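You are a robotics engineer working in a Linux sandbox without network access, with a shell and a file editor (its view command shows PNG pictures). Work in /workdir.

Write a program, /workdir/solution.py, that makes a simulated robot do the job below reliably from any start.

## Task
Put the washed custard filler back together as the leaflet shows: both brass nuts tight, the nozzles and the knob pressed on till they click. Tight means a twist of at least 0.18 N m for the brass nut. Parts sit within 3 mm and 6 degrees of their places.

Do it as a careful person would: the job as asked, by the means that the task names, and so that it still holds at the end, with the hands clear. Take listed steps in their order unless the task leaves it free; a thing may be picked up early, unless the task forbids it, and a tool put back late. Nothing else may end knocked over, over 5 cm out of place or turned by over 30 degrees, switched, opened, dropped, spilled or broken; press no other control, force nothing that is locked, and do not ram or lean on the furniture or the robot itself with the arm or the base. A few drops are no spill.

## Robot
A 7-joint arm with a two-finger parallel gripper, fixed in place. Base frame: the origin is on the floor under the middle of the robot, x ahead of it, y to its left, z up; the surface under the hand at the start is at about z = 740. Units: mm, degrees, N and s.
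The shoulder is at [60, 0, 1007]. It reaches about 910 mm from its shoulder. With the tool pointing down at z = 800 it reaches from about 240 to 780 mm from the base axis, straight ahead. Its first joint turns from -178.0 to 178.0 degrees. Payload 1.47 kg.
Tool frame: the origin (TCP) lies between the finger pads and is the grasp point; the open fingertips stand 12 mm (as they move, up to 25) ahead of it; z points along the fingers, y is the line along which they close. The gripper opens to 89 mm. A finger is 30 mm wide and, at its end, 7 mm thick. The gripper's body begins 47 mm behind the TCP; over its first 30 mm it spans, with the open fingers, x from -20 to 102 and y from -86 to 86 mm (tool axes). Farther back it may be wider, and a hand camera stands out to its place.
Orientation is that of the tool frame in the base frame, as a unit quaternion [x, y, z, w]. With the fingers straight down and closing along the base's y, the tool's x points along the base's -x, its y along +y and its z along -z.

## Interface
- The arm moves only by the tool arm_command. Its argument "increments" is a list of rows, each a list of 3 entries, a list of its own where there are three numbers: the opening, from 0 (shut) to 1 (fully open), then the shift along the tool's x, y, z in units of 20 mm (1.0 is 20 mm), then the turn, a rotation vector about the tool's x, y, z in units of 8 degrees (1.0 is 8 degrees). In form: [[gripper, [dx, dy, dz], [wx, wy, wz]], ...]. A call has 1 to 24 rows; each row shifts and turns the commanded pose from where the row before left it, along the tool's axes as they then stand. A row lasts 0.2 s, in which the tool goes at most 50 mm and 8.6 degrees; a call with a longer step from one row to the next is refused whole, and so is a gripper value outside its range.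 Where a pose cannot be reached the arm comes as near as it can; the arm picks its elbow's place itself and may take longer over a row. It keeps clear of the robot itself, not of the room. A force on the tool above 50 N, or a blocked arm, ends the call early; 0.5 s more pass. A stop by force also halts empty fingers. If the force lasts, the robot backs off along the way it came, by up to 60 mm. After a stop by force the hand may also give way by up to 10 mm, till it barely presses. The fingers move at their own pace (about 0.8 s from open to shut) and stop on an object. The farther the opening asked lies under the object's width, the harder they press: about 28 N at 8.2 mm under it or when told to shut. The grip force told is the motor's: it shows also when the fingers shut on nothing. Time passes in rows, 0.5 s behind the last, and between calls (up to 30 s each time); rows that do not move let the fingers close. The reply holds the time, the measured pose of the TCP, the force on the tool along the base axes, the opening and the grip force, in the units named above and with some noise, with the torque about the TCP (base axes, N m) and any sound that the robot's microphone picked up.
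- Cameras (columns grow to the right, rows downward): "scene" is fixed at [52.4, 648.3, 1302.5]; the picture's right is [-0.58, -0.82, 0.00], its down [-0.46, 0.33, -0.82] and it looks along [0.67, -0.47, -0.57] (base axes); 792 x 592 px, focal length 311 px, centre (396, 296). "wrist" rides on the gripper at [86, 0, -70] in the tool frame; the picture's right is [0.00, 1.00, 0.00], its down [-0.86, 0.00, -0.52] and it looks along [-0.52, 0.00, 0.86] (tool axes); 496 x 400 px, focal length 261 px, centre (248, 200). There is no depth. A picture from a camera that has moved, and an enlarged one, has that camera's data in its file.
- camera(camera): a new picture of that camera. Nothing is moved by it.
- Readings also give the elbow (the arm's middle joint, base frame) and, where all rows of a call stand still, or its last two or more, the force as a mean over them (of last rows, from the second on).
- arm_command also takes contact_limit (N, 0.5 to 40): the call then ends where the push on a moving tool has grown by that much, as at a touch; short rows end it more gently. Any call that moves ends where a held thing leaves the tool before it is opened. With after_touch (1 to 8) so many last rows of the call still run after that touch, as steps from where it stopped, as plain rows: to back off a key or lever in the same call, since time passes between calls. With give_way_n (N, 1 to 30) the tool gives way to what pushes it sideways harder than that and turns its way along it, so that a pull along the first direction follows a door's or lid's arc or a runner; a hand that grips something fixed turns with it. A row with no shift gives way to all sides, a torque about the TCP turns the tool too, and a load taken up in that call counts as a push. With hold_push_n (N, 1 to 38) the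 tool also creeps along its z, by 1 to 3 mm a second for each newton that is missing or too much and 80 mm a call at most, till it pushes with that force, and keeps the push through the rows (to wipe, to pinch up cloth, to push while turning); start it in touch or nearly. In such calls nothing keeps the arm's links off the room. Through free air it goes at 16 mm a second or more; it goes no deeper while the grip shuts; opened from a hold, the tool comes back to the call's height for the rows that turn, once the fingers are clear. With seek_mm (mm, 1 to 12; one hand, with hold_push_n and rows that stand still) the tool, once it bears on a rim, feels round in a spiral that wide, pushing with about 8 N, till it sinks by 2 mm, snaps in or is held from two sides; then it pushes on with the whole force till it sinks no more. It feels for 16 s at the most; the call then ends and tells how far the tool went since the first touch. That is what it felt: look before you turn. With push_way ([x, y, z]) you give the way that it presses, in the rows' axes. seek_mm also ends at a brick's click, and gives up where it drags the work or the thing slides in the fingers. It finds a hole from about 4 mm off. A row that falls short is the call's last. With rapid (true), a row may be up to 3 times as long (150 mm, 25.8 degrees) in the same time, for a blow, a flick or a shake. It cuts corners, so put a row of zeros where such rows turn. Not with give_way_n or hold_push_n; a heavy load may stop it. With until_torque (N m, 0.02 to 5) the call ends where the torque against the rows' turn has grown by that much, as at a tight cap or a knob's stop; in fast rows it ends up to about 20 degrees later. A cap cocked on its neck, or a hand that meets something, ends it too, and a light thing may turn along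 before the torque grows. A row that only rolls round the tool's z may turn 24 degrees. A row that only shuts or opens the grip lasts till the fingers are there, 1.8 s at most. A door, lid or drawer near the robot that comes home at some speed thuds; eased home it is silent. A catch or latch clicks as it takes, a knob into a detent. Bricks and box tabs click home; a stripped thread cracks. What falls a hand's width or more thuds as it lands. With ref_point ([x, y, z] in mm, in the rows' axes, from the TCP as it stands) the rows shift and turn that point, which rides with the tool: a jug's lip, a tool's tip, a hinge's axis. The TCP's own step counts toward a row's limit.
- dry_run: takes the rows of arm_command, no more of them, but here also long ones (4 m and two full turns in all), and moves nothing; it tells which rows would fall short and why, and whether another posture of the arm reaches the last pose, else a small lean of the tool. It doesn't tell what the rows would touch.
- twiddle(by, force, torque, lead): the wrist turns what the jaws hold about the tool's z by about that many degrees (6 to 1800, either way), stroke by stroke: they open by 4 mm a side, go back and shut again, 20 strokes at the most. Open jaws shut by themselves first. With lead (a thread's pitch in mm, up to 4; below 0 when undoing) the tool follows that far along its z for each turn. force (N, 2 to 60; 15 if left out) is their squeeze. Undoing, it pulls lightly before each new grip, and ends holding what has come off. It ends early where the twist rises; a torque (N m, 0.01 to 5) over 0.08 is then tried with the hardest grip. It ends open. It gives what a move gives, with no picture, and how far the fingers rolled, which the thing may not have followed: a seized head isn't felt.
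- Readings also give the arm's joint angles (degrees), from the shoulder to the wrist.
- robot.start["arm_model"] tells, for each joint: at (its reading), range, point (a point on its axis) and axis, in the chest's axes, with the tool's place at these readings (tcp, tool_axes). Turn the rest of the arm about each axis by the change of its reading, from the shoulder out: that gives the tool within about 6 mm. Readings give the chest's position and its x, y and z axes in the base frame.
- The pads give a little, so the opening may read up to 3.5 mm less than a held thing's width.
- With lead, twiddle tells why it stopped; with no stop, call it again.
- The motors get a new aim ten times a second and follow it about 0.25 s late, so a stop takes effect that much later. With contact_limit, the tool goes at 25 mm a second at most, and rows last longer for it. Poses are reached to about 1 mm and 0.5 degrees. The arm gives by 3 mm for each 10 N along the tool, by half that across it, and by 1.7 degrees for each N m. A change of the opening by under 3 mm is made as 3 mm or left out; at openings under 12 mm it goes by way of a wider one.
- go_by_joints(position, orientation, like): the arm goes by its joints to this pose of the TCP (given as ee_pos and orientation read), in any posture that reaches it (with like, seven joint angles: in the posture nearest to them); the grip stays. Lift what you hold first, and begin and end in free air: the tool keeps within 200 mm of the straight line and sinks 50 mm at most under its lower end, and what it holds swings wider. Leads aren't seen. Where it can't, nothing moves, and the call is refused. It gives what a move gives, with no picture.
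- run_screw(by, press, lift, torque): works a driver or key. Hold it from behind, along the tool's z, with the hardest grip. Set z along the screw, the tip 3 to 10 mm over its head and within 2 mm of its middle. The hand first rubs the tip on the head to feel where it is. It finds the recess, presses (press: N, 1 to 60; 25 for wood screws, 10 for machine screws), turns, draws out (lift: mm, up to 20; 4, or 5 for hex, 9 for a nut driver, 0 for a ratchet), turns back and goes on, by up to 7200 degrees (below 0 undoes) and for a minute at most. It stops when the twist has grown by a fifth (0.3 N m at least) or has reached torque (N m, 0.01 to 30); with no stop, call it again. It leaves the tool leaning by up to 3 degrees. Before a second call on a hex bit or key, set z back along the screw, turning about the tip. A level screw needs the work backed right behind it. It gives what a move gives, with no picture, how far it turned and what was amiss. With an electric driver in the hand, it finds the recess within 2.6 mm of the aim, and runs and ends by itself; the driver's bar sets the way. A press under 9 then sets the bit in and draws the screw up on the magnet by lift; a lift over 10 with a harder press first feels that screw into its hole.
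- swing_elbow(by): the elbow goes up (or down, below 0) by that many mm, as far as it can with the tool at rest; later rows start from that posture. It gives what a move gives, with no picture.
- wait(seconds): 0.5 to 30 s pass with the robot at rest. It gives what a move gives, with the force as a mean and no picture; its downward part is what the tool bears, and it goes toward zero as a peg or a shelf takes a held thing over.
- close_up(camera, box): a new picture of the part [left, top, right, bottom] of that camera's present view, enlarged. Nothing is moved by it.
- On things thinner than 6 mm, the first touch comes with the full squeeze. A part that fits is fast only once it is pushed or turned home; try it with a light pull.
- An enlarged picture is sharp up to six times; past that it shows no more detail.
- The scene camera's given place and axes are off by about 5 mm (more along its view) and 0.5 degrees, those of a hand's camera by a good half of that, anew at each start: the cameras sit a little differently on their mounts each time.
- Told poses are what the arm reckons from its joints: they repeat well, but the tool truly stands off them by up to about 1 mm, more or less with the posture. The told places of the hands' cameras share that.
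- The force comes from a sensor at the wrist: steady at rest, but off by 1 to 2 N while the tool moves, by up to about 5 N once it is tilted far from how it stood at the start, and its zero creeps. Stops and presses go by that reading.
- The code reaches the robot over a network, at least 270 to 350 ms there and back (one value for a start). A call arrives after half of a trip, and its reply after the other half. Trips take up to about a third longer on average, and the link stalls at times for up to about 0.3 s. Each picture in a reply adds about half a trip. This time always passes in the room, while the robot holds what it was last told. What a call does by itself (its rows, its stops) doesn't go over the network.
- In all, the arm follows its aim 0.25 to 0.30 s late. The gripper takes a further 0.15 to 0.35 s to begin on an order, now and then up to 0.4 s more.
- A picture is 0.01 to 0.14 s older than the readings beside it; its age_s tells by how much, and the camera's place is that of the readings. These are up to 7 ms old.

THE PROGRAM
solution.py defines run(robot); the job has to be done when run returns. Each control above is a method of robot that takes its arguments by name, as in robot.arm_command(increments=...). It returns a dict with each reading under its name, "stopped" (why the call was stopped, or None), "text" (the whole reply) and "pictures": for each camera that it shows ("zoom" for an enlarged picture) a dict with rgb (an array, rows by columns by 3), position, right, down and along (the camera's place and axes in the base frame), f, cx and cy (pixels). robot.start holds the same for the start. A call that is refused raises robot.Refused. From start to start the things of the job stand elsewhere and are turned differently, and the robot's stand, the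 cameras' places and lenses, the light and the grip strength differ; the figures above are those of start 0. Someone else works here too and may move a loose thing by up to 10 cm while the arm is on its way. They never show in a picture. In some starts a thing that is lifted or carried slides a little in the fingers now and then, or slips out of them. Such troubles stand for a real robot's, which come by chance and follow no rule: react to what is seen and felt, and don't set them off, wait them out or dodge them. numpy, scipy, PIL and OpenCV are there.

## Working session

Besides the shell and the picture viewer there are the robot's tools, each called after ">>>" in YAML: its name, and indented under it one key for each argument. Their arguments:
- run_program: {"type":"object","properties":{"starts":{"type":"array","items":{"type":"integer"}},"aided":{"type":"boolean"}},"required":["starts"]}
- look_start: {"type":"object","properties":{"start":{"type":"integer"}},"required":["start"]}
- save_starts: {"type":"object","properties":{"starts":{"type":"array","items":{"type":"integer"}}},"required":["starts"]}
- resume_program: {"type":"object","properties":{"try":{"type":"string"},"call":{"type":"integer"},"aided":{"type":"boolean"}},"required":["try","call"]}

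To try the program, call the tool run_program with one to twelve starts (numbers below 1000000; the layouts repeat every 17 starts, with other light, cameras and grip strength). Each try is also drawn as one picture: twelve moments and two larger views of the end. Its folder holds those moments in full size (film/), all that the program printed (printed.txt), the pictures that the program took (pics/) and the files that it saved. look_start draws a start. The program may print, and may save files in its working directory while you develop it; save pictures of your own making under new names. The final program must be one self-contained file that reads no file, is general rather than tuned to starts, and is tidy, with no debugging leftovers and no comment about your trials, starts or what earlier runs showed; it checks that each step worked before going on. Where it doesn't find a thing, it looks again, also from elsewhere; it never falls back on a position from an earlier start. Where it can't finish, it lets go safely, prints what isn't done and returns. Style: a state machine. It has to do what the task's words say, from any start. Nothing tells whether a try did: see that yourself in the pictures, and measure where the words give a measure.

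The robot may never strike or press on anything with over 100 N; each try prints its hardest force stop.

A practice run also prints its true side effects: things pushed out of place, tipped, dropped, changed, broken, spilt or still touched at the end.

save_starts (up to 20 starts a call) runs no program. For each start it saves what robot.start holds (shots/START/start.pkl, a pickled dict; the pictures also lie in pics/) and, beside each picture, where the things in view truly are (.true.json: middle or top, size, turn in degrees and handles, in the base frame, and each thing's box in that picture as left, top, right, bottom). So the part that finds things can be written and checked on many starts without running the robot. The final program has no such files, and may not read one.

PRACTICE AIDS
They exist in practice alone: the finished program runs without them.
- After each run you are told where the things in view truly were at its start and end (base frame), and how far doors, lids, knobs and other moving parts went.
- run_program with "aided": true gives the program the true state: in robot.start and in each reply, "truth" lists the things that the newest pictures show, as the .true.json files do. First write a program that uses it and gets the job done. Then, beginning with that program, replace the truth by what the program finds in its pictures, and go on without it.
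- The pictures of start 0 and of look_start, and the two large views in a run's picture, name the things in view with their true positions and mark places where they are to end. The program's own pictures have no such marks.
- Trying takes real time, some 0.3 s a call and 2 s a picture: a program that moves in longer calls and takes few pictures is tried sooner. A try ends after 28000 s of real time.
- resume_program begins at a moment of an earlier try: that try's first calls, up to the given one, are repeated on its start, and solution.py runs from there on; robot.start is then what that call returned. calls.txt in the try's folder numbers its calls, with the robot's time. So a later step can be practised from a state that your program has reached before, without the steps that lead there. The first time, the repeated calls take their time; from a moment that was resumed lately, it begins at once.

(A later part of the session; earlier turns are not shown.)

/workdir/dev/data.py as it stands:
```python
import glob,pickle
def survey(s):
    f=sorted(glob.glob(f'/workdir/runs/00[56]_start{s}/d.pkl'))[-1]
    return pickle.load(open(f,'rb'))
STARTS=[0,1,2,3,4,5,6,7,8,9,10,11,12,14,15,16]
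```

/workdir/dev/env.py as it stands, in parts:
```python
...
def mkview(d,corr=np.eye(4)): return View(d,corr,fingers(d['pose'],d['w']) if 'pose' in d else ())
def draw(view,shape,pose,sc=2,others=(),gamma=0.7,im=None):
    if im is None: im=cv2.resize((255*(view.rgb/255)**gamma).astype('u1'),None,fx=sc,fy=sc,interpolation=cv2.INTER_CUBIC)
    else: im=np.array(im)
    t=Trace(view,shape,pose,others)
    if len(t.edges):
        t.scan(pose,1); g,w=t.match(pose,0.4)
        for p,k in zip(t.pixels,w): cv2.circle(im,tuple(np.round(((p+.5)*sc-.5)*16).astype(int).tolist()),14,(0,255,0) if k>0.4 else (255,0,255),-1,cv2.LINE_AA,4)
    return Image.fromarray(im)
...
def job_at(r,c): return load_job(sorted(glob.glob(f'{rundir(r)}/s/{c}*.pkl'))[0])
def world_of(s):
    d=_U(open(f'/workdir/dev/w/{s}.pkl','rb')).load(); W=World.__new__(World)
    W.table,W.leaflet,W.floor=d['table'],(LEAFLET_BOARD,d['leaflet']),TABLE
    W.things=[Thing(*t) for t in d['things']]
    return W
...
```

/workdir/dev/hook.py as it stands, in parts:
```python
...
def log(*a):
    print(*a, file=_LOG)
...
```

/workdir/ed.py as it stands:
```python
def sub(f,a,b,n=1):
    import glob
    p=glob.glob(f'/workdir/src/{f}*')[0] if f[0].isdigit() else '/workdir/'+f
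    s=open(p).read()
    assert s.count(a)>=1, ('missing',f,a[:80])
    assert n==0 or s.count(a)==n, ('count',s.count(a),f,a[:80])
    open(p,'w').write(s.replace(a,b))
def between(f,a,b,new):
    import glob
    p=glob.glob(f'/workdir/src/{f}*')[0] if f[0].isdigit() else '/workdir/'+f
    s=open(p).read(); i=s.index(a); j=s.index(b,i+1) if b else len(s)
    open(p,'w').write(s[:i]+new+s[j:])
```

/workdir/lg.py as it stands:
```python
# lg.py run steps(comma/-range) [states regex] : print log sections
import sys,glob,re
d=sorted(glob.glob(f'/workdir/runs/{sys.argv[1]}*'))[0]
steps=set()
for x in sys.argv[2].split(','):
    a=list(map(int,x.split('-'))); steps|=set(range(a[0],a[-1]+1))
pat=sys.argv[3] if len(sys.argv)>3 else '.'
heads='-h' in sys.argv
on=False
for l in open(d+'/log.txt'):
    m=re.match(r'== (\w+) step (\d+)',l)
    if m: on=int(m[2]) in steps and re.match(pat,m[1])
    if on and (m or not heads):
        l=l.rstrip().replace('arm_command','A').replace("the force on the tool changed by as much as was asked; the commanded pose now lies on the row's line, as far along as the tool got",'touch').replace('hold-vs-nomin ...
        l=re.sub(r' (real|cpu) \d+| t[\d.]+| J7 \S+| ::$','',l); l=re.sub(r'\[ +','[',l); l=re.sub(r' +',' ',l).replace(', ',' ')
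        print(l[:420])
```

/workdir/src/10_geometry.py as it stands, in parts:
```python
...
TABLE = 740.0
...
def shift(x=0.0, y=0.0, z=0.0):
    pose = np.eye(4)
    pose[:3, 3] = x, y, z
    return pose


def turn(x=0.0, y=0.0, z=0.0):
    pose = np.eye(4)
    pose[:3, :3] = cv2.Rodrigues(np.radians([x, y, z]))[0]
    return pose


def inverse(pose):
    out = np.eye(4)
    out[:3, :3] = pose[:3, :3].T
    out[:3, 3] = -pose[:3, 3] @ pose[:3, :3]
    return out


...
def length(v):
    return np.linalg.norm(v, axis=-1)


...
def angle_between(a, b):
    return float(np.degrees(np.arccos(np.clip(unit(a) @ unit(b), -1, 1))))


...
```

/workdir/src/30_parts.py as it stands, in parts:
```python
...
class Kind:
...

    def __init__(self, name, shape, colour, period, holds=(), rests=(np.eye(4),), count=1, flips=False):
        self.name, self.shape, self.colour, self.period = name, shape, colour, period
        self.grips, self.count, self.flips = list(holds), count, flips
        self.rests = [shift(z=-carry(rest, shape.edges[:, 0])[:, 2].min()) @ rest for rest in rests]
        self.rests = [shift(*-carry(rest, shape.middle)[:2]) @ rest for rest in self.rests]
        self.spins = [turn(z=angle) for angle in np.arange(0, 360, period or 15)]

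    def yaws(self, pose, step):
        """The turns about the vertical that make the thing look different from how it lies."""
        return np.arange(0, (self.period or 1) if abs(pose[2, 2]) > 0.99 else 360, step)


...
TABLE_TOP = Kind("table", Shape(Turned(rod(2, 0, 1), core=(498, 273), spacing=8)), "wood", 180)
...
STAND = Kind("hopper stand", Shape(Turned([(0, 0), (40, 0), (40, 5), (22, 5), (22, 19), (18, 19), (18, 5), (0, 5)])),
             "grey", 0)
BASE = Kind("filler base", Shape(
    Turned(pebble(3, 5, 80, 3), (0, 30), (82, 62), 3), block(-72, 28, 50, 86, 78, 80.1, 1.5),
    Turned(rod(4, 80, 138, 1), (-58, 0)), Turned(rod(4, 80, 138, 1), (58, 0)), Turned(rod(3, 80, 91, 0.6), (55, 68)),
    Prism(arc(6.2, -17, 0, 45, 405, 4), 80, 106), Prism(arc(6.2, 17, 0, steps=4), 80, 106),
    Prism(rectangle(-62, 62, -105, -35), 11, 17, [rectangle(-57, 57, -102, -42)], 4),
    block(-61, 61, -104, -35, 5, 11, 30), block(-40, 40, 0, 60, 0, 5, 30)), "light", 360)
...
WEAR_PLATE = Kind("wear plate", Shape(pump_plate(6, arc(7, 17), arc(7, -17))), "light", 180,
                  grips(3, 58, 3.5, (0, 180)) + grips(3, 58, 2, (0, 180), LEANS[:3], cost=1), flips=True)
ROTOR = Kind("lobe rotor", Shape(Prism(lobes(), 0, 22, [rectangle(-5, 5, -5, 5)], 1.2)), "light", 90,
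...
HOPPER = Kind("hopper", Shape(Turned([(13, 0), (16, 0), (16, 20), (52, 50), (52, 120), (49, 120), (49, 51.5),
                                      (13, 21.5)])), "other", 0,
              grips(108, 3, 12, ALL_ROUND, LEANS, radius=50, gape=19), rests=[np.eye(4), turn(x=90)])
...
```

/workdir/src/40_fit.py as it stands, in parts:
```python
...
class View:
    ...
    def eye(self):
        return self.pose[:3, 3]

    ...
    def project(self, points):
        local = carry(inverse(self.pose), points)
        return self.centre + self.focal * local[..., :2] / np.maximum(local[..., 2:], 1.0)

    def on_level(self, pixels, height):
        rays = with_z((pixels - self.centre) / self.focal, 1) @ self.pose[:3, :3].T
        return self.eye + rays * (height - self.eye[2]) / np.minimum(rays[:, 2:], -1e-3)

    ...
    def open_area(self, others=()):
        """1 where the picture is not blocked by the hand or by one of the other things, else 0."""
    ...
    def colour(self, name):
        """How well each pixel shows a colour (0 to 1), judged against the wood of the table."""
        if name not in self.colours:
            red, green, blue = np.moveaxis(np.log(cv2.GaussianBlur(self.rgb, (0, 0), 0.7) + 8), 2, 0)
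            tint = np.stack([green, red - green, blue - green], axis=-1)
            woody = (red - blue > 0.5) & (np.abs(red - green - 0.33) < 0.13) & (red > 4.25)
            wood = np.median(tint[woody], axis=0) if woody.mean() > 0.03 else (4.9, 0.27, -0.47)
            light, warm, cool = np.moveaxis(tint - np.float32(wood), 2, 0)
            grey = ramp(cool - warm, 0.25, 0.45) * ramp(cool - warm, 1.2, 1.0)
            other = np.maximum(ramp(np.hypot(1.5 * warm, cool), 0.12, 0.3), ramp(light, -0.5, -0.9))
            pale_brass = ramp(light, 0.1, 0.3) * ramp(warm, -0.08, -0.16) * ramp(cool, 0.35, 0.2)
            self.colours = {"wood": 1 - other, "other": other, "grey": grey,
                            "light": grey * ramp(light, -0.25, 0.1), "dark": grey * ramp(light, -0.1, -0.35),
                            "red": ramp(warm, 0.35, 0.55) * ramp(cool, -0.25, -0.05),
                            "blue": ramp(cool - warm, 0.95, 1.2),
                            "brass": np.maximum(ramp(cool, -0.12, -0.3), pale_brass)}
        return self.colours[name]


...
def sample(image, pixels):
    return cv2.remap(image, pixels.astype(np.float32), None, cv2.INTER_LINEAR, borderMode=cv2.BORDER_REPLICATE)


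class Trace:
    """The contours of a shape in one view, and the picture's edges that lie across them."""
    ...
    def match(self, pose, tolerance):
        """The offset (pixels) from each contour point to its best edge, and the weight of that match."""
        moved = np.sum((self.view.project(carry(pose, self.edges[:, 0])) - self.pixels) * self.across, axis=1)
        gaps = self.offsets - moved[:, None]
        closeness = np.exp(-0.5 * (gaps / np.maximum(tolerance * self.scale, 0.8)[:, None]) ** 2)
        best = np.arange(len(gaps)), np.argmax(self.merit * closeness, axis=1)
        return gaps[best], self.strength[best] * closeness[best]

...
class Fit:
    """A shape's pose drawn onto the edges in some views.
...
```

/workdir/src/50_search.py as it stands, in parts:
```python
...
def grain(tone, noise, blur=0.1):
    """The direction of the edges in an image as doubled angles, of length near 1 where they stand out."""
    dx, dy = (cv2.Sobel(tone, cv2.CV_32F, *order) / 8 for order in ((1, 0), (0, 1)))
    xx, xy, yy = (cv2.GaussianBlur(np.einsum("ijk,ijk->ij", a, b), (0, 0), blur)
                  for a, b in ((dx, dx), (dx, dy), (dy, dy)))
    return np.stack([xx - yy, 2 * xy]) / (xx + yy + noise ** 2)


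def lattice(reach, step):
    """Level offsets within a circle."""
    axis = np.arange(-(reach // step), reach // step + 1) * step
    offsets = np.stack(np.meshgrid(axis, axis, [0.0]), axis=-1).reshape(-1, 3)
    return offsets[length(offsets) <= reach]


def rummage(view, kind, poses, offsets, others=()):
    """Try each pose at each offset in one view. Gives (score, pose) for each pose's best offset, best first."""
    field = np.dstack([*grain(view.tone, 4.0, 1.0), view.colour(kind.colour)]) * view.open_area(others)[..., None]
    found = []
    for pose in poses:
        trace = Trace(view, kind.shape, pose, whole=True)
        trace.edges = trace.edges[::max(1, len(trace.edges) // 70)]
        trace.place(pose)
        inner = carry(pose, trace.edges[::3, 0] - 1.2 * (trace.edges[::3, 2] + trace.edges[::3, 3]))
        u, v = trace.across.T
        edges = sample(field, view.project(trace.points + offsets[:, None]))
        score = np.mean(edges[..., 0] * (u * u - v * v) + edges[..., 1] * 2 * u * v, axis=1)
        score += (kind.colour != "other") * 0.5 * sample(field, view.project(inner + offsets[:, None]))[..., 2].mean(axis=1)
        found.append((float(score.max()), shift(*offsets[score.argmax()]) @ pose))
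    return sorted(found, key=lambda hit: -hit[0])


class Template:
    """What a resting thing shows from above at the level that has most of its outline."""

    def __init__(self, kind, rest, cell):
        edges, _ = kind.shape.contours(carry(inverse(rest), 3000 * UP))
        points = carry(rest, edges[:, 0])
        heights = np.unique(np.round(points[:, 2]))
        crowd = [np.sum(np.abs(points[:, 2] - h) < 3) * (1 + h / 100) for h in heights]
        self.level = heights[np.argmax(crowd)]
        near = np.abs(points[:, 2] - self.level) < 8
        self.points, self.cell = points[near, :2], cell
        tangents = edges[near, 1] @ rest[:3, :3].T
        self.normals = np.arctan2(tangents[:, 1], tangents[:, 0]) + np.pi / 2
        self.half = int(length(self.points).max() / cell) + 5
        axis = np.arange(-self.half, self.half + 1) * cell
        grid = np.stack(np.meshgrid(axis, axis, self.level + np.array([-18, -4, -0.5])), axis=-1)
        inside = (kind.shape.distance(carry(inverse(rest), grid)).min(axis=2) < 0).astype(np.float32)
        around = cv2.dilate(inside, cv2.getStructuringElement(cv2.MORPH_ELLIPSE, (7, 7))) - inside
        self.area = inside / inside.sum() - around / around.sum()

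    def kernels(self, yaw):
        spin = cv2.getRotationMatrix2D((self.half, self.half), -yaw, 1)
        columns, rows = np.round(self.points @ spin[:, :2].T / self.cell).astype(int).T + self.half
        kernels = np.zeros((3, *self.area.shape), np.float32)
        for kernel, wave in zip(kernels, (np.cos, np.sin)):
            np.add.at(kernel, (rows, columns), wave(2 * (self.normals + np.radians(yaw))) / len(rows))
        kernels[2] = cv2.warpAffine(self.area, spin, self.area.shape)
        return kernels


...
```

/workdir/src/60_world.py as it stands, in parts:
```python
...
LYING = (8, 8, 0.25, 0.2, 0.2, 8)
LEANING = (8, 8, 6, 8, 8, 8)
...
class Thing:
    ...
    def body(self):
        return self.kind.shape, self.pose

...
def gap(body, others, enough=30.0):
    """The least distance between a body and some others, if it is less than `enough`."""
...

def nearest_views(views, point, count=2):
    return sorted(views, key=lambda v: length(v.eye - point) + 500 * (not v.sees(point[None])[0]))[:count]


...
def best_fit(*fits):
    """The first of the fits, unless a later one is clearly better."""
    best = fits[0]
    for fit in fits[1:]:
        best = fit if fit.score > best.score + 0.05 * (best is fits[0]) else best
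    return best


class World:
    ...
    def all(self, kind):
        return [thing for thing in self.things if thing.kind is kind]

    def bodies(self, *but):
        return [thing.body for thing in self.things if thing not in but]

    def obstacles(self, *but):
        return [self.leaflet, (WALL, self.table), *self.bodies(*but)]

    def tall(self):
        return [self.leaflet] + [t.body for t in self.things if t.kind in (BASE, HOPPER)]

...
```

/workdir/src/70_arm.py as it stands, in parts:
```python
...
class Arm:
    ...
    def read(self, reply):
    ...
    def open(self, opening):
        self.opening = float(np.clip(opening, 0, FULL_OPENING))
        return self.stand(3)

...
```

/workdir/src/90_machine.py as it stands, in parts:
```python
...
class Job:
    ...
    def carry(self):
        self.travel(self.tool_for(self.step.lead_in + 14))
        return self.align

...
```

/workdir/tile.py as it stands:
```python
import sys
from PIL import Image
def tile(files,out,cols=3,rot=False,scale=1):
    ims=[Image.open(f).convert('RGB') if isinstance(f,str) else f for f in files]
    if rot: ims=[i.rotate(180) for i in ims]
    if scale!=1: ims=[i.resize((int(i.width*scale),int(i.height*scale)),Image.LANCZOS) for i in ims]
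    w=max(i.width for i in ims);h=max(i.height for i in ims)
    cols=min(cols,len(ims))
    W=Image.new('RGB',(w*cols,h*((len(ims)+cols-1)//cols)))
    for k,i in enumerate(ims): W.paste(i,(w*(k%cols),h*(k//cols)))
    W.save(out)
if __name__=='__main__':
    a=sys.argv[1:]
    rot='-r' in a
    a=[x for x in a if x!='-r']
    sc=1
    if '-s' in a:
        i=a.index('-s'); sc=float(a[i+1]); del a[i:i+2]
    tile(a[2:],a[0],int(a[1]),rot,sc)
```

```bash
cd /workdir && python3 lg.py 012_start32 12 'align|insert|release|verify' | cut -c1-250; python3 lg.py 012_start32 13 'carry' | cut -c1-250; python3 show.py 012_start32 77 79 80 81 85 -s 0.8; cp /tmp/a.png /tmp/b.png; python3 show.py 012_start25 53 58 -s 0.8; python3 - <<'E'
from PIL import Image
a=Image.open('/tmp/a.png');b=Image.open('/tmp/b.png'); b.paste(a,(b.width//4,b.height//2)); b.save('/tmp/a.png')
E
```

```text
== align step 12 pump housing call 62 H [-1.81 -0.22 0.49] [-0.12 -0.09 -0.01] to-seat [-0.44 -0.64 66.68] [-0.01 0.06 -0.52]
 fit HOUSING v[63] score 0.79 n453 at [401.79 302.36 905.73] moved [-0.08 0.08 -0.03] [0.04 0.03 -0.01]
 fit HOUSING v[63] score 0.79 n453 at [401.79 302.36 905.73] moved [-0.08 0.08 -0.04] [0.04 0.03 -0.01]
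 fit BASE v[64] score 0.65 n590 at [403.49 302.98 809.87] moved [-0.67 -0.23 -0.36] [0.08 0.01 0.01]
 #65 A[2] p[405.0 306.6 910.4] F[0.2 -0.1 -1.7] T[0.01 0.03 0.02] w58.1 g21.6
== insert step 12 pump housing call 65 H [-1.71 -0.22 0.52] [-0.13 -0.05 -0. ] to-seat [0.03 -0.78 56.5 ] [-0.05 0.04 -0.02]
 #66 A[24] {cl: 6} p[405.6 307.7 890.8] F[0.2 -0.5 -0.1] T[0.02 0.12 0.02] w58.1 g22.3 :: row 11: touch
 #67 A[16] {cl: 6} p[405.4 307.5 890.8] F[0.0 -0.6 0.1] T[0.02 0.04 0.03] w58.1 g21.9 :: row 4: touch
== release step 12 pump housing call 67 H [-1.71 -0.22 0.52] [-0.13 -0.05 -0. ] to-seat [-0.24 0.11 36.9 ] [0.2 0.02 -0.02]
 #68 A[3] p[405.4 307.5 890.8] F[0.31 -0.29 -0.25] T[0.06 0.05 0.01] w71.8 g0.2
 #69 A[3] p[405.1 307.5 951.1] F[-0.3 0.3 0.2] T[-0.04 -0.04 0.01] w71.4 g0.0
== verify step 12 pump housing call 69
 fit HOUSING v[70] score 0.14 n461 at [404.2 303.12 837.63] moved [1.84 1.45 -1.23] [0.62 -0.81 0.19]
== carry step 13 filling nozzle call 77 H [-0.63 0.13 -0.24] [0.37 0.36 0.42] to-seat [176.67 -51.17 23.45] [5.84 -6.16 0.25]
 #78 A[10] p[333.7 273.5 857.2] F[0.2 -0.2 -0.2] T[0.02 0.03 0.0] w17.9 g21.6
```

View /tmp/a.png

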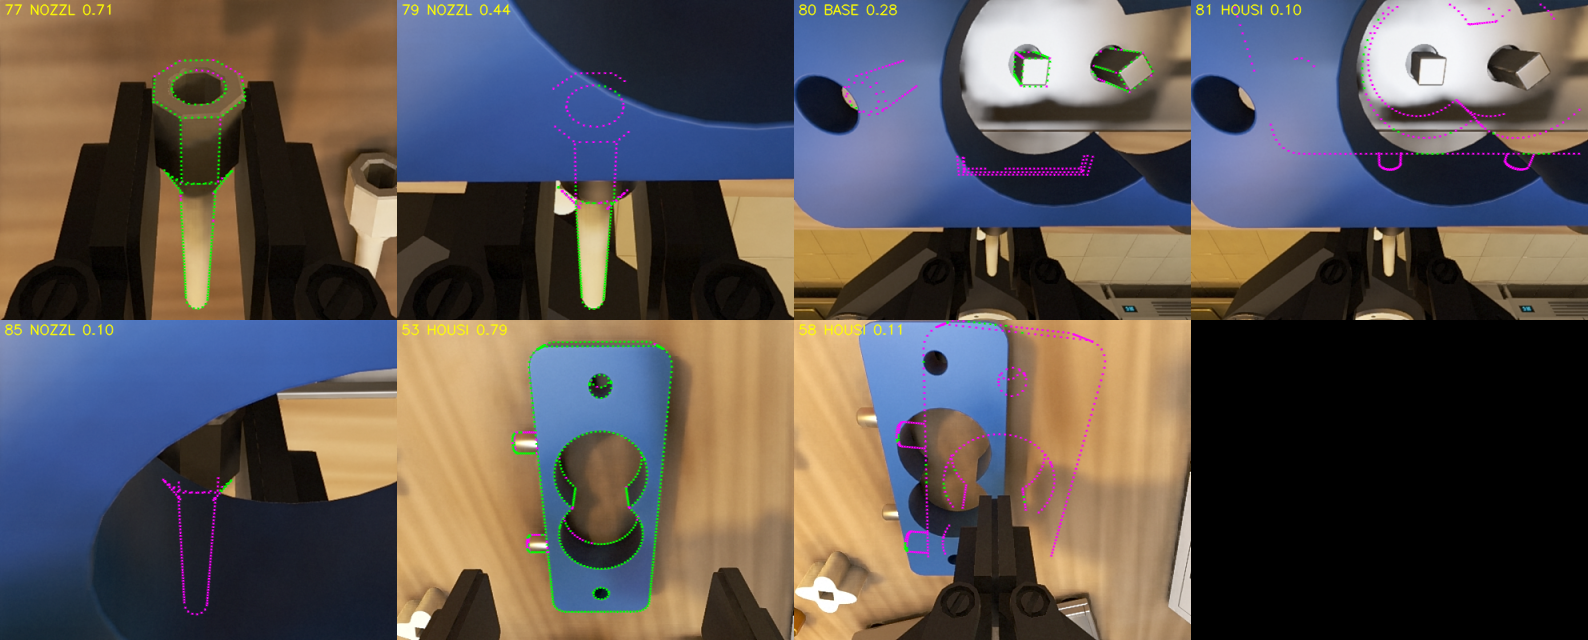

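```bash
cd /workdir && cat > st.py <<'E'
# st.py runprefix... : best fit scores per state/step/kind
import sys,glob,re,collections
R=collections.defaultdict(list)
for pre in sys.argv[1:]:
  for d in sorted(glob.glob(f'/workdir/runs/{pre}*')):
    B={}
    for l in open(d+'/log.txt'):
        m=re.match(r'== (\w+) step (\d+)',l)
        if m: st=(int(m[2]),m[1])
        m=re.match(r'\s+fit (\S+) v\[(.*?)\] score (\S+)',l)
        if m: k=(st,m[1],m[2]); B[k]=max(B.get(k,0),float(m[3]))
    for (st,n,v),s in B.items(): R[st+(n,)].append(s)
last=None
for k in sorted(R):
    v=sorted(R[k])
    if k[0]!=last: print(f'\n{k[0]:2d}',end=' '); last=k[0]
    print(f"{k[1][:5]}/{k[2][:4]} "+','.join(f'{x*100:.0f}' for x in (v if len(v)<5 else v[:3]+v[-1:])),end=' | ')
E
python3 st.py 010 012_start13 012_start19; echo; python3 lg.py 010 0-14 'release|press|screw' -h | sed 's/H .*to-seat//' | cut -c1-110; python3 - <<'E'
import pickle
d=pickle.load(open('/workdir/shots/0/start.pkl','rb')); print([j['range'] for j in d['arm_model']['joints']] if 'joints' in d['arm_model'] else d['arm_model'])
E
grep -h "row [0-9]*:" runs/01*/log.txt | sed 's/.*row [0-9]*: //' | sed 's/[0-9.]\+/N/g' | sort | uniq -c | sort -rn | cut -c1-250
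```

```text
 0 align/BASE 67,68,70 | align/KNOB 94,94,94 | appro/KNOB 88 | calib/BASE 65,66,67,69 | calib/TABL 74 | verif/KNOB 89 | 
 1 align/BASE 56,58,63 | align/TRAY 73,74,75 | appro/TRAY 79 | verif/TRAY 83 | 
 2 align/BASE 66,67,68 | align/WEAR 81,83,85 | appro/WEAR 86 | verif/WEAR 80 | 
 3 align/BASE 67,68,68 | align/ROTO 70,71,74 | appro/ROTO 85 | verif/ROTO 82 | 
 4 align/BASE 73,77,78 | align/ROTO 78,81,81 | appro/ROTO 86 | verif/ROTO 87 | 
 5 align/BASE 66,66,68 | align/HOUS 77,78,78 | appro/HOUS 76 | verif/HOUS 81 | 
 6 align/BASE 66,68,68 | align/GASK 79,79,79 | appro/GASK 84 | verif/GASK 82 | 
 7 align/BASE 72,72,72 | align/COVE 63,63,68 | appro/COVE 72 | verif/COVE 67 | 
 8 align/BASE 58,58,58 | align/NUT 76,77,78 | appro/NUT 75 | verif/NUT 63 | 
 9 align/BASE 67,67,68 | align/NUT 67,71,73 | appro/NUT 66 | verif/NUT 65 | 
10 align/HOUS 0,58,64 | align/NOZZ 73,74,82 | appro/NOZZ 77 | verif/NOZZ 54 | 
11 align/BASE 67,74 | align/HOUS 0,0,50 | align/NOZZ 73,73,79 | align/WEAR 76,79 | appro/NOZZ 78 | appro/WEAR 82,87 | calib/BASE 63,64,65,71 | calib/TABL 67,73 | pick/WEAR 80,82 | verif/NOZZ 12 | verif/WEAR 70,79 | 
12 align/BASE 64,72 | align/COVE 75,81,83 | align/HOPP 89,89,89 | align/HOUS 76,79 | appro/HOPP 79 | appro/HOUS 75,78 | pick/HOUS 77,82 | verif/HOPP 82 | verif/HOUS 73,78 | 
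13 align/BASE 67,70 | align/FOLL 67,68,71 | align/HOPP 80,83,84 | align/HOUS 74,79 | align/NOZZ 70,77 | appro/FOLL 72 | appro/NOZZ 75,79 | pick/NOZZ 73,74 | press/NOZZ 79,80,81,82 | verif/FOLL 39 | verif/NOZZ 75,79 | 
14 align/BASE 69,72 | align/HOPP 82,83,86 | align/HOUS 75,79 | align/LID 67,71,74 | align/NOZZ 70,75 | appro/LID 86 | appro/NOZZ 76,76 | pick/NOZZ 73,76 | press/NOZZ 78,79,80,81 | verif/LID 82 | verif/NOZZ 76,79 | 
== press step 0 dose knob call 53  [-0.03 -0.35 -0.09] [0.14 -0.2 -0.27]
== release step 0 dose knob call 59  [-3.35 -0.82 13.18] [-0.2 0.18 -0.24]
== release step 1 drip tray call 80  [-0.53 -0.73 0.77] [-0.32 0.06 0.17]
== release step 2 wear plate call 102  [0.05 0.06 1.6 ] [0.03 -0.05 0.16]
== release step 3 lobe rotor call 123  [-0.02 -0.5 -0.39] [0.16 -0.13 -0.28]
== release step 4 lobe rotor call 144  [0.29 -0.04 0.22] [0.25 -0.01 -0.11]
== release step 5 pump housing call 165  [-0.34 0.92 0.88] [0.31 -0.01 -0.35]
== release step 6 pump gasket call 186  [0.16 -0.47 0.94] [0.2 -0.04 0.11]
== release step 7 pump cover call 207  [0.4 -0.43 0.79] [0.03 -0.11 -0.18]
== screw step 8 brass nut call 229  [-0.37 -0.25 7.38] [0.04 0.17 0.09]
== release step 8 brass nut call 235  [0.01 0.26 0.74] [-0.42 1.71 39.14]
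== screw step 9 brass nut call 257  [0.09 -0.75 6.71] [0.01 -0.16 -0.06]
== release step 9 brass nut call 263  [0.15 -0.01 -1.19] [-0.49 1.06 39.81]
== press step 10 filling nozzle call 285  [-0.07 -0.11 10.85] [0.03 -0.27 0. ]
== release step 10 filling nozzle call 286  [-0.52 -1.45 5.03] [-1.12 -0.03 0.02]
== press step 11 filling nozzle call 308  [0.17 -1.33 10.6 ] [-0.46 -0.17 -0.06]
== release step 11 filling nozzle call 309  [0.73 -4.8 8.52] [-1.49 0.04 -0.05]
== release step 12 hopper call 330  [0.45 0.54 0.44] [0.02 0.11 -0.08]
== release step 13 follower plate call 353  [0.34 0.21 1.58] [0.32 -0.36 -0.31]
== release step 14 hopper lid call 374  [-0.19 -0.19 -0.31] [0.01 0.05 -0.02]
{'at': [71.03, -31.42, -38.23, 122.22, -18.93, 83.75, -140.77], 'range': [[-175.0, 175.0], [-116.0, 118.0], [-175.0, 175.0], [-3.0, 181.0], [-175.0, 175.0], [-95.0, 178.0], [-175.0, 175.0]], 'point': [[60.0, 0.0, 0.0], [60.0, 0.0, 0.0], [10.3, -144.4, 250.0], [52.5, -121.7, 271.5], [338.2, 79.3, 307.2], [338.2, 79.3, 307.2], [397.1, 127.4, 210.2]], 'axis': [[0.0, 0.0, 1.0], [-0.9457, 0.3251, 0.0], [-0.1695, -0.493, 0.8534], [-0.5712, 0.7547, 0.3226], [0.7698, 0.629, -0.1086], [-0.6327, 0.7744, 0.0001], [0.0002, 0.0003, -1.0]], 'slides': [False, False, False, False, False, False, False], 'tcp': [397.1, 127.4, 60.5], 'tool_axes': [[-1.0, -0.0004, -0.0002], [-0.0004, 1.0, 0.0003], [0.0002, 0.0003, -1.0]]}
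     51 the force on the tool changed by as much as was asked; the commanded pose now lies on the row's line, as far along as the tool got
      5 it sank and bears again, or is held from two sides; the commanded pose is now the measured one
      2 the held thing left the tool; the commanded pose is now the measured one
      1 the force on the tool passed its limit at N N (the readings are from after the stop); the commanded pose is now the measured one
```

```bash
cd /workdir && cp -r src /workdir/dev/src_012 && cat > /tmp/e.py <<'E'
from ed import *
between('50',"def rummage(","class Template",'''def rummage(view, kind, poses, offsets, others=()):
    """Try each pose at each offset in one view. Gives (score, pose) for each pose's best offset, best first."""
    field = np.dstack([*grain(view.tone, 4.0, 1.0), view.colour(kind.colour)]) * view.open_area(others)[..., None]
    found = []
    for pose in poses:
        trace = Trace(view, kind.shape, pose, whole=True)
        trace.edges = trace.edges[::max(1, len(trace.edges) // 60)]
        trace.place(pose)
        u, v = trace.across.T
        edges = sample(field, view.project_shifted(trace.points, offsets))
        score = np.mean(edges[..., 0] * (u * u - v * v) + edges[..., 1] * 2 * u * v, axis=1)
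        inner = carry(pose, trace.edges[::3, 0] - 1.2 * (trace.edges[::3, 2] + trace.edges[::3, 3]))
        score += 0.5 * sample(field, view.project_shifted(inner, offsets))[..., 2].mean(axis=1)
        found.append((float(score.max()), shift(*offsets[score.argmax()]) @ pose))
    return sorted(found, key=lambda hit: -hit[0])


''')
sub('40',"    def on_level(",'''    def project_shifted(self, points, offsets):
        """The pixels of the points, one row for each offset."""
        local = np.float32(carry(inverse(self.pose), points)) + np.float32(offsets @ self.pose[:3, :3])[:, None]
        return np.float32(self.centre) + local[..., :2] * (self.focal / np.maximum(local[..., 2:], 1))

    def on_level(''')
sub('40','''"wood": 1 - other, "other": other, "grey": grey,''','''"steel": (1 + other) / 2, "grey": grey,''')
sub('30','"other", 0','"steel", 0')
sub('30',", flips=True","",0)
sub('30',", flips=False","")
sub('30',"self.grips, self.count, self.flips = list(holds), count, flips","self.grips, self.count = list(holds), count")
s=open('src/60_world.py').read().rstrip('\n')
s+='''

    def hunt(self, views, kind, place, reach, heights=(0,)):
        """The best match within reach of a place, if it is a good one.

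        The first view gives the line of sight to the thing, the second how far along that line it lies."""
        twins = [thing.body for thing in self.all(kind) if kind is not BASE]
        pixel = (views[0].eye[2] - self.floor) / views[0].focal
        hits = []
        for height in heights:
            poses = [shift(*place[:2], self.floor + height) @ turn(z=yaw) @ rest for rest in kind.rests
                     for yaw in kind.yaws(rest, min(10, np.degrees(5 * pixel / kind.shape.radius)))]
            hits += rummage(views[0], kind, poses, lattice(reach, 2.5 * pixel), twins)[:2]
        found, cover = [], [t.body for t in self.things if t.kind is not kind and (t.mounted or t.kind is BASE)]
        for score, pose in hits:
            middle = carry(pose, kind.shape.middle)
            ray = (middle - views[0].eye) / (middle - views[0].eye)[2]
            offsets = np.arange(self.floor - bottom(kind.shape, pose), 50, 1.5)[:, None] * ray
            raised_pose = rummage(views[1], kind, [pose], offsets, twins)[0][1]
            fit = best_fit(Fit(views, kind.shape, shift(*offsets[0]) @ pose, LYING, 6, cover),
                           Fit(views, kind.shape, raised_pose, LEANING, 6, cover))
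            if kind is BASE or gap((kind.shape, fit.pose), self.bodies()) > -6:
                found.append(Thing(kind, fit.pose, score + fit.score))
        return sorted(found, key=lambda thing: -thing.score)


'''
s=s.replace("def nearest_views(",'''def bottom(shape, pose):
    return carry(pose, shape.edges[:, 0])[:, 2].min()


def nearest_views(''')
open('src/60_world.py','w').write(s)
E
PYTHONPATH=. python3 /tmp/e.py; cat > /tmp/t.py <<'E'
exec(open('/workdir/dev/env.py').read())
for s in map(int,sys.argv[1:]):
    W=world_of(s); T,D=survey(s); V=[mkview(d) for d in D if d['tag']=='survey']
    h=W.all(HOPPER)[0]; W.things.remove(h); t0=time.time(); out=[]
    for v in V:
        place=v.on_level(v.centre-(0,30),TABLE)[0]
        o=min((u for u in V if u is not v),key=lambda u:length(u.eye-v.eye))
        f=W.hunt([v,o],HOPPER,place,220)
        out+= [f'{t.score:.2f}/{length(t.middle-h.middle):.0f}' for t in f[:1]]
    print(s,out,round(time.time()-t0))
E
python3 /tmp/t.py 8 9 16 6 0
```

```text
8 ['1.07/490', '1.01/321', '1.34/313', '1.15/653', '1.07/740'] 17
9 ['1.08/299', '1.31/0', '1.15/280', '1.06/679', '1.29/715'] 16
16 ['0.95/565', '1.32/5', '1.14/224', '1.24/219', '1.15/564', '1.24/607', '1.00/826'] 16
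6 ['1.05/709', '1.06/523', '1.04/375', '1.30/276', '1.40/290', '0.97/593', '1.10/638'] 18
0 ['1.21/528', '1.95/0', '1.80/0', '1.19/509', '1.15/651'] 15
```

```bash
cd /workdir && cat > /tmp/t.py <<'E'
exec(open('/workdir/dev/env.py').read())
ims=[]
def case(s):
    if s==25:
        j=job_at('012_start25','*_choose'); W=j.world; V=j.views; h=world_of(8).all(HOPPER)[0]
    else:
        W=world_of(s); T,D=survey(s); V=[mkview(d) for d in D if d['tag']=='survey']
        h=W.all(HOPPER)[0]; W.things.remove(h)
    return W,V,h
for s in (25,9,16):
    W,V,h=case(s)
    for v in nearest_views(V,h.middle,2):
        place=v.on_level(v.centre-(0,30),TABLE)[0]
        for pl,reach in ((place,260),(h.middle+(40,40,0),100)):
            poses=[shift(*pl[:2],TABLE)@turn(z=y)@HOPPER.rests[1] for y in range(0,360,6)]
            hits=rummage(v,HOPPER,poses,lattice(reach,4),W.obstacles())
            f=Fit([v],HOPPER.shape,hits[0][1],LYING,6,W.tall())
            print(s,round(length((pl-h.middle)[:2])),[f'{a:.2f}/{length(carry(p,HOPPER.shape.middle)-h.middle):.0f}' for a,p in hits[:30:4]],round(f.score,2))
        ims.append(draw(v,HOPPER.shape,f.pose,1))
tile(ims,'/tmp/a.png',3)
E
python3 /tmp/t.py
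```

```text
25 208 ['0.71/391', '0.70/319', '0.69/285', '0.68/340', '0.68/288', '0.67/368', '0.67/291', '0.66/333'] 0.11
25 57 ['0.66/4', '0.54/9', '0.53/20', '0.52/9', '0.50/23', '0.50/23', '0.48/12', '0.47/11'] 0.52
25 219 ['0.66/434', '0.64/428', '0.61/455', '0.58/461', '0.57/457', '0.56/455', '0.55/442', '0.54/456'] 0.29
25 57 ['0.70/4', '0.52/20', '0.52/18', '0.50/14', '0.49/20', '0.48/8', '0.47/25', '0.46/6'] 0.49
9 51 ['0.70/213', '0.67/189', '0.66/221', '0.66/192', '0.66/209', '0.66/211', '0.65/193', '0.64/213'] 0.23
9 57 ['0.64/56', '0.60/102', '0.58/28', '0.57/82', '0.56/85', '0.53/89', '0.51/33', '0.49/26'] 0.21
9 231 ['0.79/292', '0.75/259', '0.74/268', '0.73/256', '0.73/425', '0.72/234', '0.71/422', '0.69/233'] 0.18
9 57 ['0.89/0', '0.63/38', '0.61/43', '0.58/13', '0.55/53', '0.53/31', '0.51/27', '0.50/20'] 0.59
16 87 ['0.71/2', '0.62/51', '0.59/29', '0.57/48', '0.55/44', '0.54/64', '0.53/57', '0.53/47'] 0.47
16 57 ['0.75/0', '0.64/65', '0.62/53', '0.60/64', '0.58/80', '0.57/82', '0.55/81', '0.55/58'] 0.48
16 162 ['0.78/1', '0.69/413', '0.69/49', '0.68/1', '0.68/419', '0.67/401', '0.66/400', '0.64/417'] 0.54
16 57 ['0.85/0', '0.67/47', '0.61/28', '0.58/11', '0.57/14', '0.57/43', '0.56/28', '0.56/43'] 0.54
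```

View /tmp/a.png

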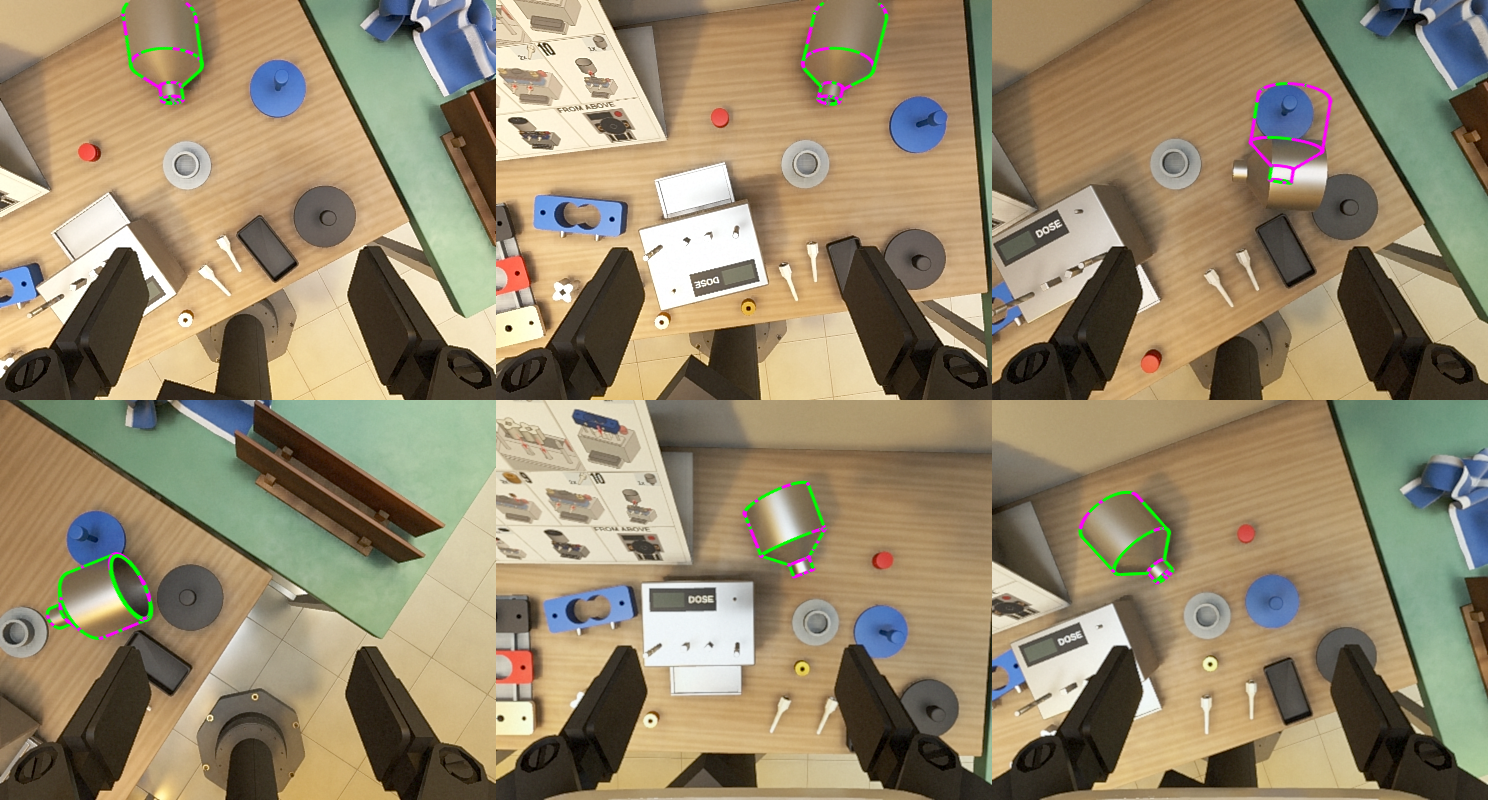

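```bash
cd /workdir && cat > /tmp/e.py <<'E'
from ed import *
between('60',"    def hunt(",None,'''    def on_table(self, points, margin=0.0):
        return np.all(np.abs(carry(inverse(self.table), points)[..., :2]) < TABLE_TOP.shape.high[:2] - margin, axis=-1)

    def hunt(self, views, kind, centre, reach, height=0.0):
        """The best match for a kind of thing within reach of a place, at about that height above the table.

        One view gives the line of sight to the thing, a second how far along that line it lies."""
        shape, hits = kind.shape, []
        others = [thing.body for thing in self.things if kind is not BASE or (thing.kind is not BASE and not thing.mounted)]
        twins = [body for body in others if body[0] is shape]
        places = np.append(centre[:2], self.floor + height) + lattice(reach, 100)
        for place in places[self.on_table(places, -40)]:
            pair = nearest_views(views, place)
            poses = [shift(*place) @ turn(z=yaw) @ rest for rest in kind.rests
                     for yaw in kind.yaws(rest, 6 if shape.high[0] > 60 else 10)]
            offsets = lattice(72, 2.2 * (pair[0].eye - place)[2] / pair[0].focal)
            hits.append((*rummage(pair[0], kind, poses, offsets[self.on_table(place + offsets, -20)], twins)[0], pair))
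        found = []
        for score, pose, pair in sorted(hits, key=lambda hit: -hit[0])[:4 + len(hits) // 3]:
            ray = carry(pose, shape.middle) - pair[0].eye
            lifted = rummage(pair[1], kind, [pose], np.arange(-min(height, 30), 30)[:, None] * ray / ray[2], twins)[0][1]
            tries = [(pose, LYING)] * (height == 0) + [(lifted, LEANING)] * (kind is not BASE)
            fit = best_fit(*[Fit(pair, shape, guess, spread, 6, others) for guess, spread in tries])
            if gap((shape, fit.pose), [self.leaflet, *others]) > -8 and bottom(shape, fit.pose) > self.floor - 5:
                found.append(Thing(kind, fit.pose, score + fit.score)); found[-1].f = fit.score
        return sorted(found, key=lambda thing: -thing.score)


''')
sub('40','''"steel": (1 + other) / 2,''','''"steel": other,''')
sub('50',"score += 0.5 * sample","score += 0.5 * (kind is not HOPPER) * sample")
E
PYTHONPATH=. python3 /tmp/e.py; cat > /tmp/t.py <<'E'
exec(open('/workdir/dev/env.py').read())
def case(s):
    if s==25:
        j=job_at('012_start25','*_choose'); W=j.world; V=j.views; h=world_of(8).all(HOPPER)[0]
    else:
        W=world_of(s); T,D=survey(s); V=[mkview(d) for d in D if d['tag']=='survey']
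        h=W.all(HOPPER)[0]; W.things.remove(h)
    return W,V,h
if sys.argv[1]=='a':
  for s in (25,8,9,16,6):
    W,V,h=case(s); t0=time.time()
    print(s,[f'{t.score:.2f}/{t.f:.2f}/{length(t.middle-h.middle):.0f}' for t in W.hunt(V,HOPPER,W.table[:3,3],600)],round(time.time()-t0))
else:
  for r in ('012_start13',):
    j=job_at(r,'32_choose'); W=j.world
    for h in list(W.things):
        if h.kind is STAND: continue
        t0=time.time()
        if h.kind is not BASE: W.things.remove(h)
        for ht in (0,50):
            print(h.kind.name,ht,[f'{t.score:.2f}/{t.f:.2f}/{length(t.middle-h.middle):.0f}' for t in W.hunt(j.views,h.kind,h.middle+(60,40,0),150,ht)],round(time.time()-t0))
        if h.kind is not BASE: W.things.append(h)
E
python3 /tmp/t.py a > /tmp/s1.txt 2>&1 & python3 /tmp/t.py b | tr -d "',"; wait; cat /tmp/s1.txt | tr -d "',"
```

```text
filler base 0 [1.63/0.63/1 1.55/0.61/0 1.55/0.62/1 1.03/0.35/9] 5
25 [0.87/0.33/817 0.87/0.40/436 0.79/0.22/431 0.76/0.23/708 0.74/0.30/648 0.73/0.24/360 0.71/0.23/660 0.71/0.33/388 0.70/0.30/628 0.67/0.20/703 0.62/0.20/275 0.61/0.21/427 0.58/0.21/727 0.56/0.17/417 0.55/0.16/350 0.55/0.15/687 0.53/0.16/153 0.53/0.14/388] 25
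8 [1.00/0.58/0 1.00/0.49/326 0.89/0.39/469 0.83/0.29/290 0.80/0.35/331 0.74/0.24/706 0.74/0.28/622 0.73/0.23/362 0.72/0.26/665 0.71/0.25/735 0.68/0.21/362 0.67/0.24/659 0.59/0.18/211 0.58/0.18/721] 24
9 [1.05/0.55/0 0.86/0.30/347 0.83/0.28/357 0.78/0.36/166 0.70/0.33/675 0.69/0.25/733 0.69/0.20/347 0.68/0.19/283 0.63/0.25/659 0.62/0.18/690 0.59/0.15/95 0.59/0.21/694] 26
16 [0.94/0.35/204 0.80/0.31/133 0.80/0.39/534 0.78/0.36/539 0.75/0.32/550 0.71/0.23/392 0.68/0.23/393 0.67/0.26/300 0.66/0.27/564 0.63/0.20/100 0.62/0.25/324 0.61/0.16/587 0.60/0.21/222 0.60/0.22/223 0.58/0.14/291 0.57/0.17/320 0.54/0.14/61] 23
6 [1.23/0.62/11 1.15/0.62/12 0.83/0.41/318 0.79/0.29/654 0.78/0.31/256 0.74/0.21/374 0.73/0.32/332 0.72/0.25/182 0.71/0.30/619 0.70/0.24/207 0.69/0.21/374 0.69/0.30/193 0.64/0.22/327 0.64/0.26/630 0.63/0.21/320 0.58/0.19/605 0.58/0.18/142 0.55/0.15/697 0.54/0.17/179] 24Traceback (most recent call last):
  File "/tmp/t.py", line 21, in <module>
    print(h.kind.name,ht,[f'{t.score:.2f}/{t.f:.2f}/{length(t.middle-h.middle):.0f}' for t in W.hunt(j.views,h.kind,h.middle+(60,40,0),150,ht)],round(time.time()-t0))
                                                                                              ~~~~~~^^^^^^^^^^^^^^^^^^^^^^^^^^^^^^^^^^^^^^^^^^
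  File "/workdir/src/60_world.py", line 131, in hunt
    fit = best_fit(*[Fit(pair, shape, guess, spread, 6, others) for guess, spread in tries])
  File "/workdir/src/60_world.py", line 57, in best_fit
    best = fits[0]
           ~~~~^^^
IndexError: tuple index out of range
```

```bash
cd /workdir && cat > /tmp/t.py <<'E'
exec(open('/workdir/dev/env.py').read())
def case(s):
    if s==25:
        j=job_at('012_start25','*_choose'); W=j.world; V=j.views; h=world_of(8).all(HOPPER)[0]
    else:
        W=world_of(s); T,D=survey(s); V=[mkview(d) for d in D if d['tag']=='survey']
        h=W.all(HOPPER)[0]; W.things.remove(h)
    return W,V,h
VAR=[(4,1,0),(4,1,1),(2,1,1),(2,1.6,1),(3,1.6,1),(1.2,1,1)]
for s in map(int,sys.argv[1:]):
    W,V,h=case(s); t0=time.time()
    F={id(v):[np.dstack(grain(v.tone,n,b))*v.open_area(W.bodies()+[W.leaflet] if m else [])[...,None] for n,b,m in VAR] for v in V}
    places=np.append(W.table[:2,3],TABLE)+lattice(600,100); places=places[W.on_table(places,-20)]
    good=np.zeros((len(VAR),3)); bad=good.copy()
    for place in places:
        off=lattice(72,4); off=off[W.on_table(place+off,20)&(np.abs(off).max(1)<52)]
        if not len(off): continue
        near=length((place+off-h.middle)[:,:2])
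        for y in range(0,360,10):
            pose=shift(*place)@turn(z=y)@HOPPER.rests[1]; tot=np.zeros((len(VAR),len(off)))
            for k,v in enumerate(nearest_views(V,place,3)):
                t=Trace(v,HOPPER.shape,pose,whole=True); t.edges=t.edges[::max(1,len(t.edges)//60)]; t.place(pose); a,b=t.across.T
                px=v.project_shifted(t.points,off)
                for i,f in enumerate(F[id(v)]):
                    e=sample(f,px); tot[i]+=np.mean(e[...,0]*(a*a-b*b)+e[...,1]*2*a*b,1)
                ok=(near<10)&(angle_between(pose[:3,2],h.pose[:3,2])<11)
                good[:,k]=np.maximum(good[:,k],(tot*ok).max(1)/(k+1)); bad[:,k]=np.maximum(bad[:,k],(tot*(near>20)).max(1)/(k+1))
    print(s,' | '.join(' '.join(f'{g*100:.0f}/{b*100:.0f}' for g,b in zip(G,B)) for G,B in zip(good,bad)),round(time.time()-t0))
E
python3 /tmp/t.py 25 8 > /tmp/s1.txt 2>&1 & python3 /tmp/t.py 9 16; wait; cat /tmp/s1.txt
```

```text
9 42/52 56/40 51/31 | 33/33 41/28 39/24 | 37/42 44/32 42/28 | 34/41 43/31 39/28 | 32/37 41/29 38/26 | 39/48 45/36 43/30 58
16 39/51 40/46 39/36 | 39/39 40/34 39/30 | 44/46 46/40 44/36 | 38/45 44/43 43/39 | 36/41 41/40 40/36 | 45/53 47/43 46/39 56
25 37/57 34/42 32/36 | 37/52 34/31 32/28 | 45/56 41/35 37/32 | 41/57 38/36 35/33 | 37/55 34/32 33/30 | 48/57 44/38 40/34 62
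8 35/62 41/41 31/31 | 35/37 41/40 31/30 | 42/47 50/48 36/35 | 43/47 50/48 36/36 | 39/42 46/44 33/32 | 46/52 53/51 39/37 59
```

```bash
cd /workdir && cat > /tmp/t.py <<'E'
exec(open('/workdir/dev/env.py').read())
def case(s):
    if s==25:
        j=job_at('012_start25','*_choose'); W=j.world; V=j.views; h=world_of(8).all(HOPPER)[0]
    else:
        W=world_of(s); T,D=survey(s); V=[mkview(d) for d in D if d['tag']=='survey']
        h=W.all(HOPPER)[0]; W.things.remove(h)
    return W,V,h
rows=[[],[],[],[]]
for s in (25,8,9,16):
    W,V,h=case(s)
    for v in nearest_views(V,h.middle,2):
        c=v.project(h.middle).astype(int); 
        def crop(a): 
            a=np.clip(a,0,255).astype('u1'); a=cv2.copyMakeBorder(a,100,100,100,100,cv2.BORDER_CONSTANT); return Image.fromarray(a[c[1]:c[1]+200,c[0]:c[0]+200])
        L=np.log(cv2.GaussianBlur(v.rgb,(0,0),1)+8)
        rows[0].append(crop(v.rgb)); rows[1].append(crop(255*v.colour('steel'))); 
        d=L[...,0]-L[...,1]; rows[2].append(crop(128+(d-np.median(d))*900))
        rows[3].append(crop(255*np.hypot(*grain(v.tone,4,1))))
tile(sum(rows,[]),'/tmp/a.png',8)
E
python3 /tmp/t.py
```

```text
(no output)
```

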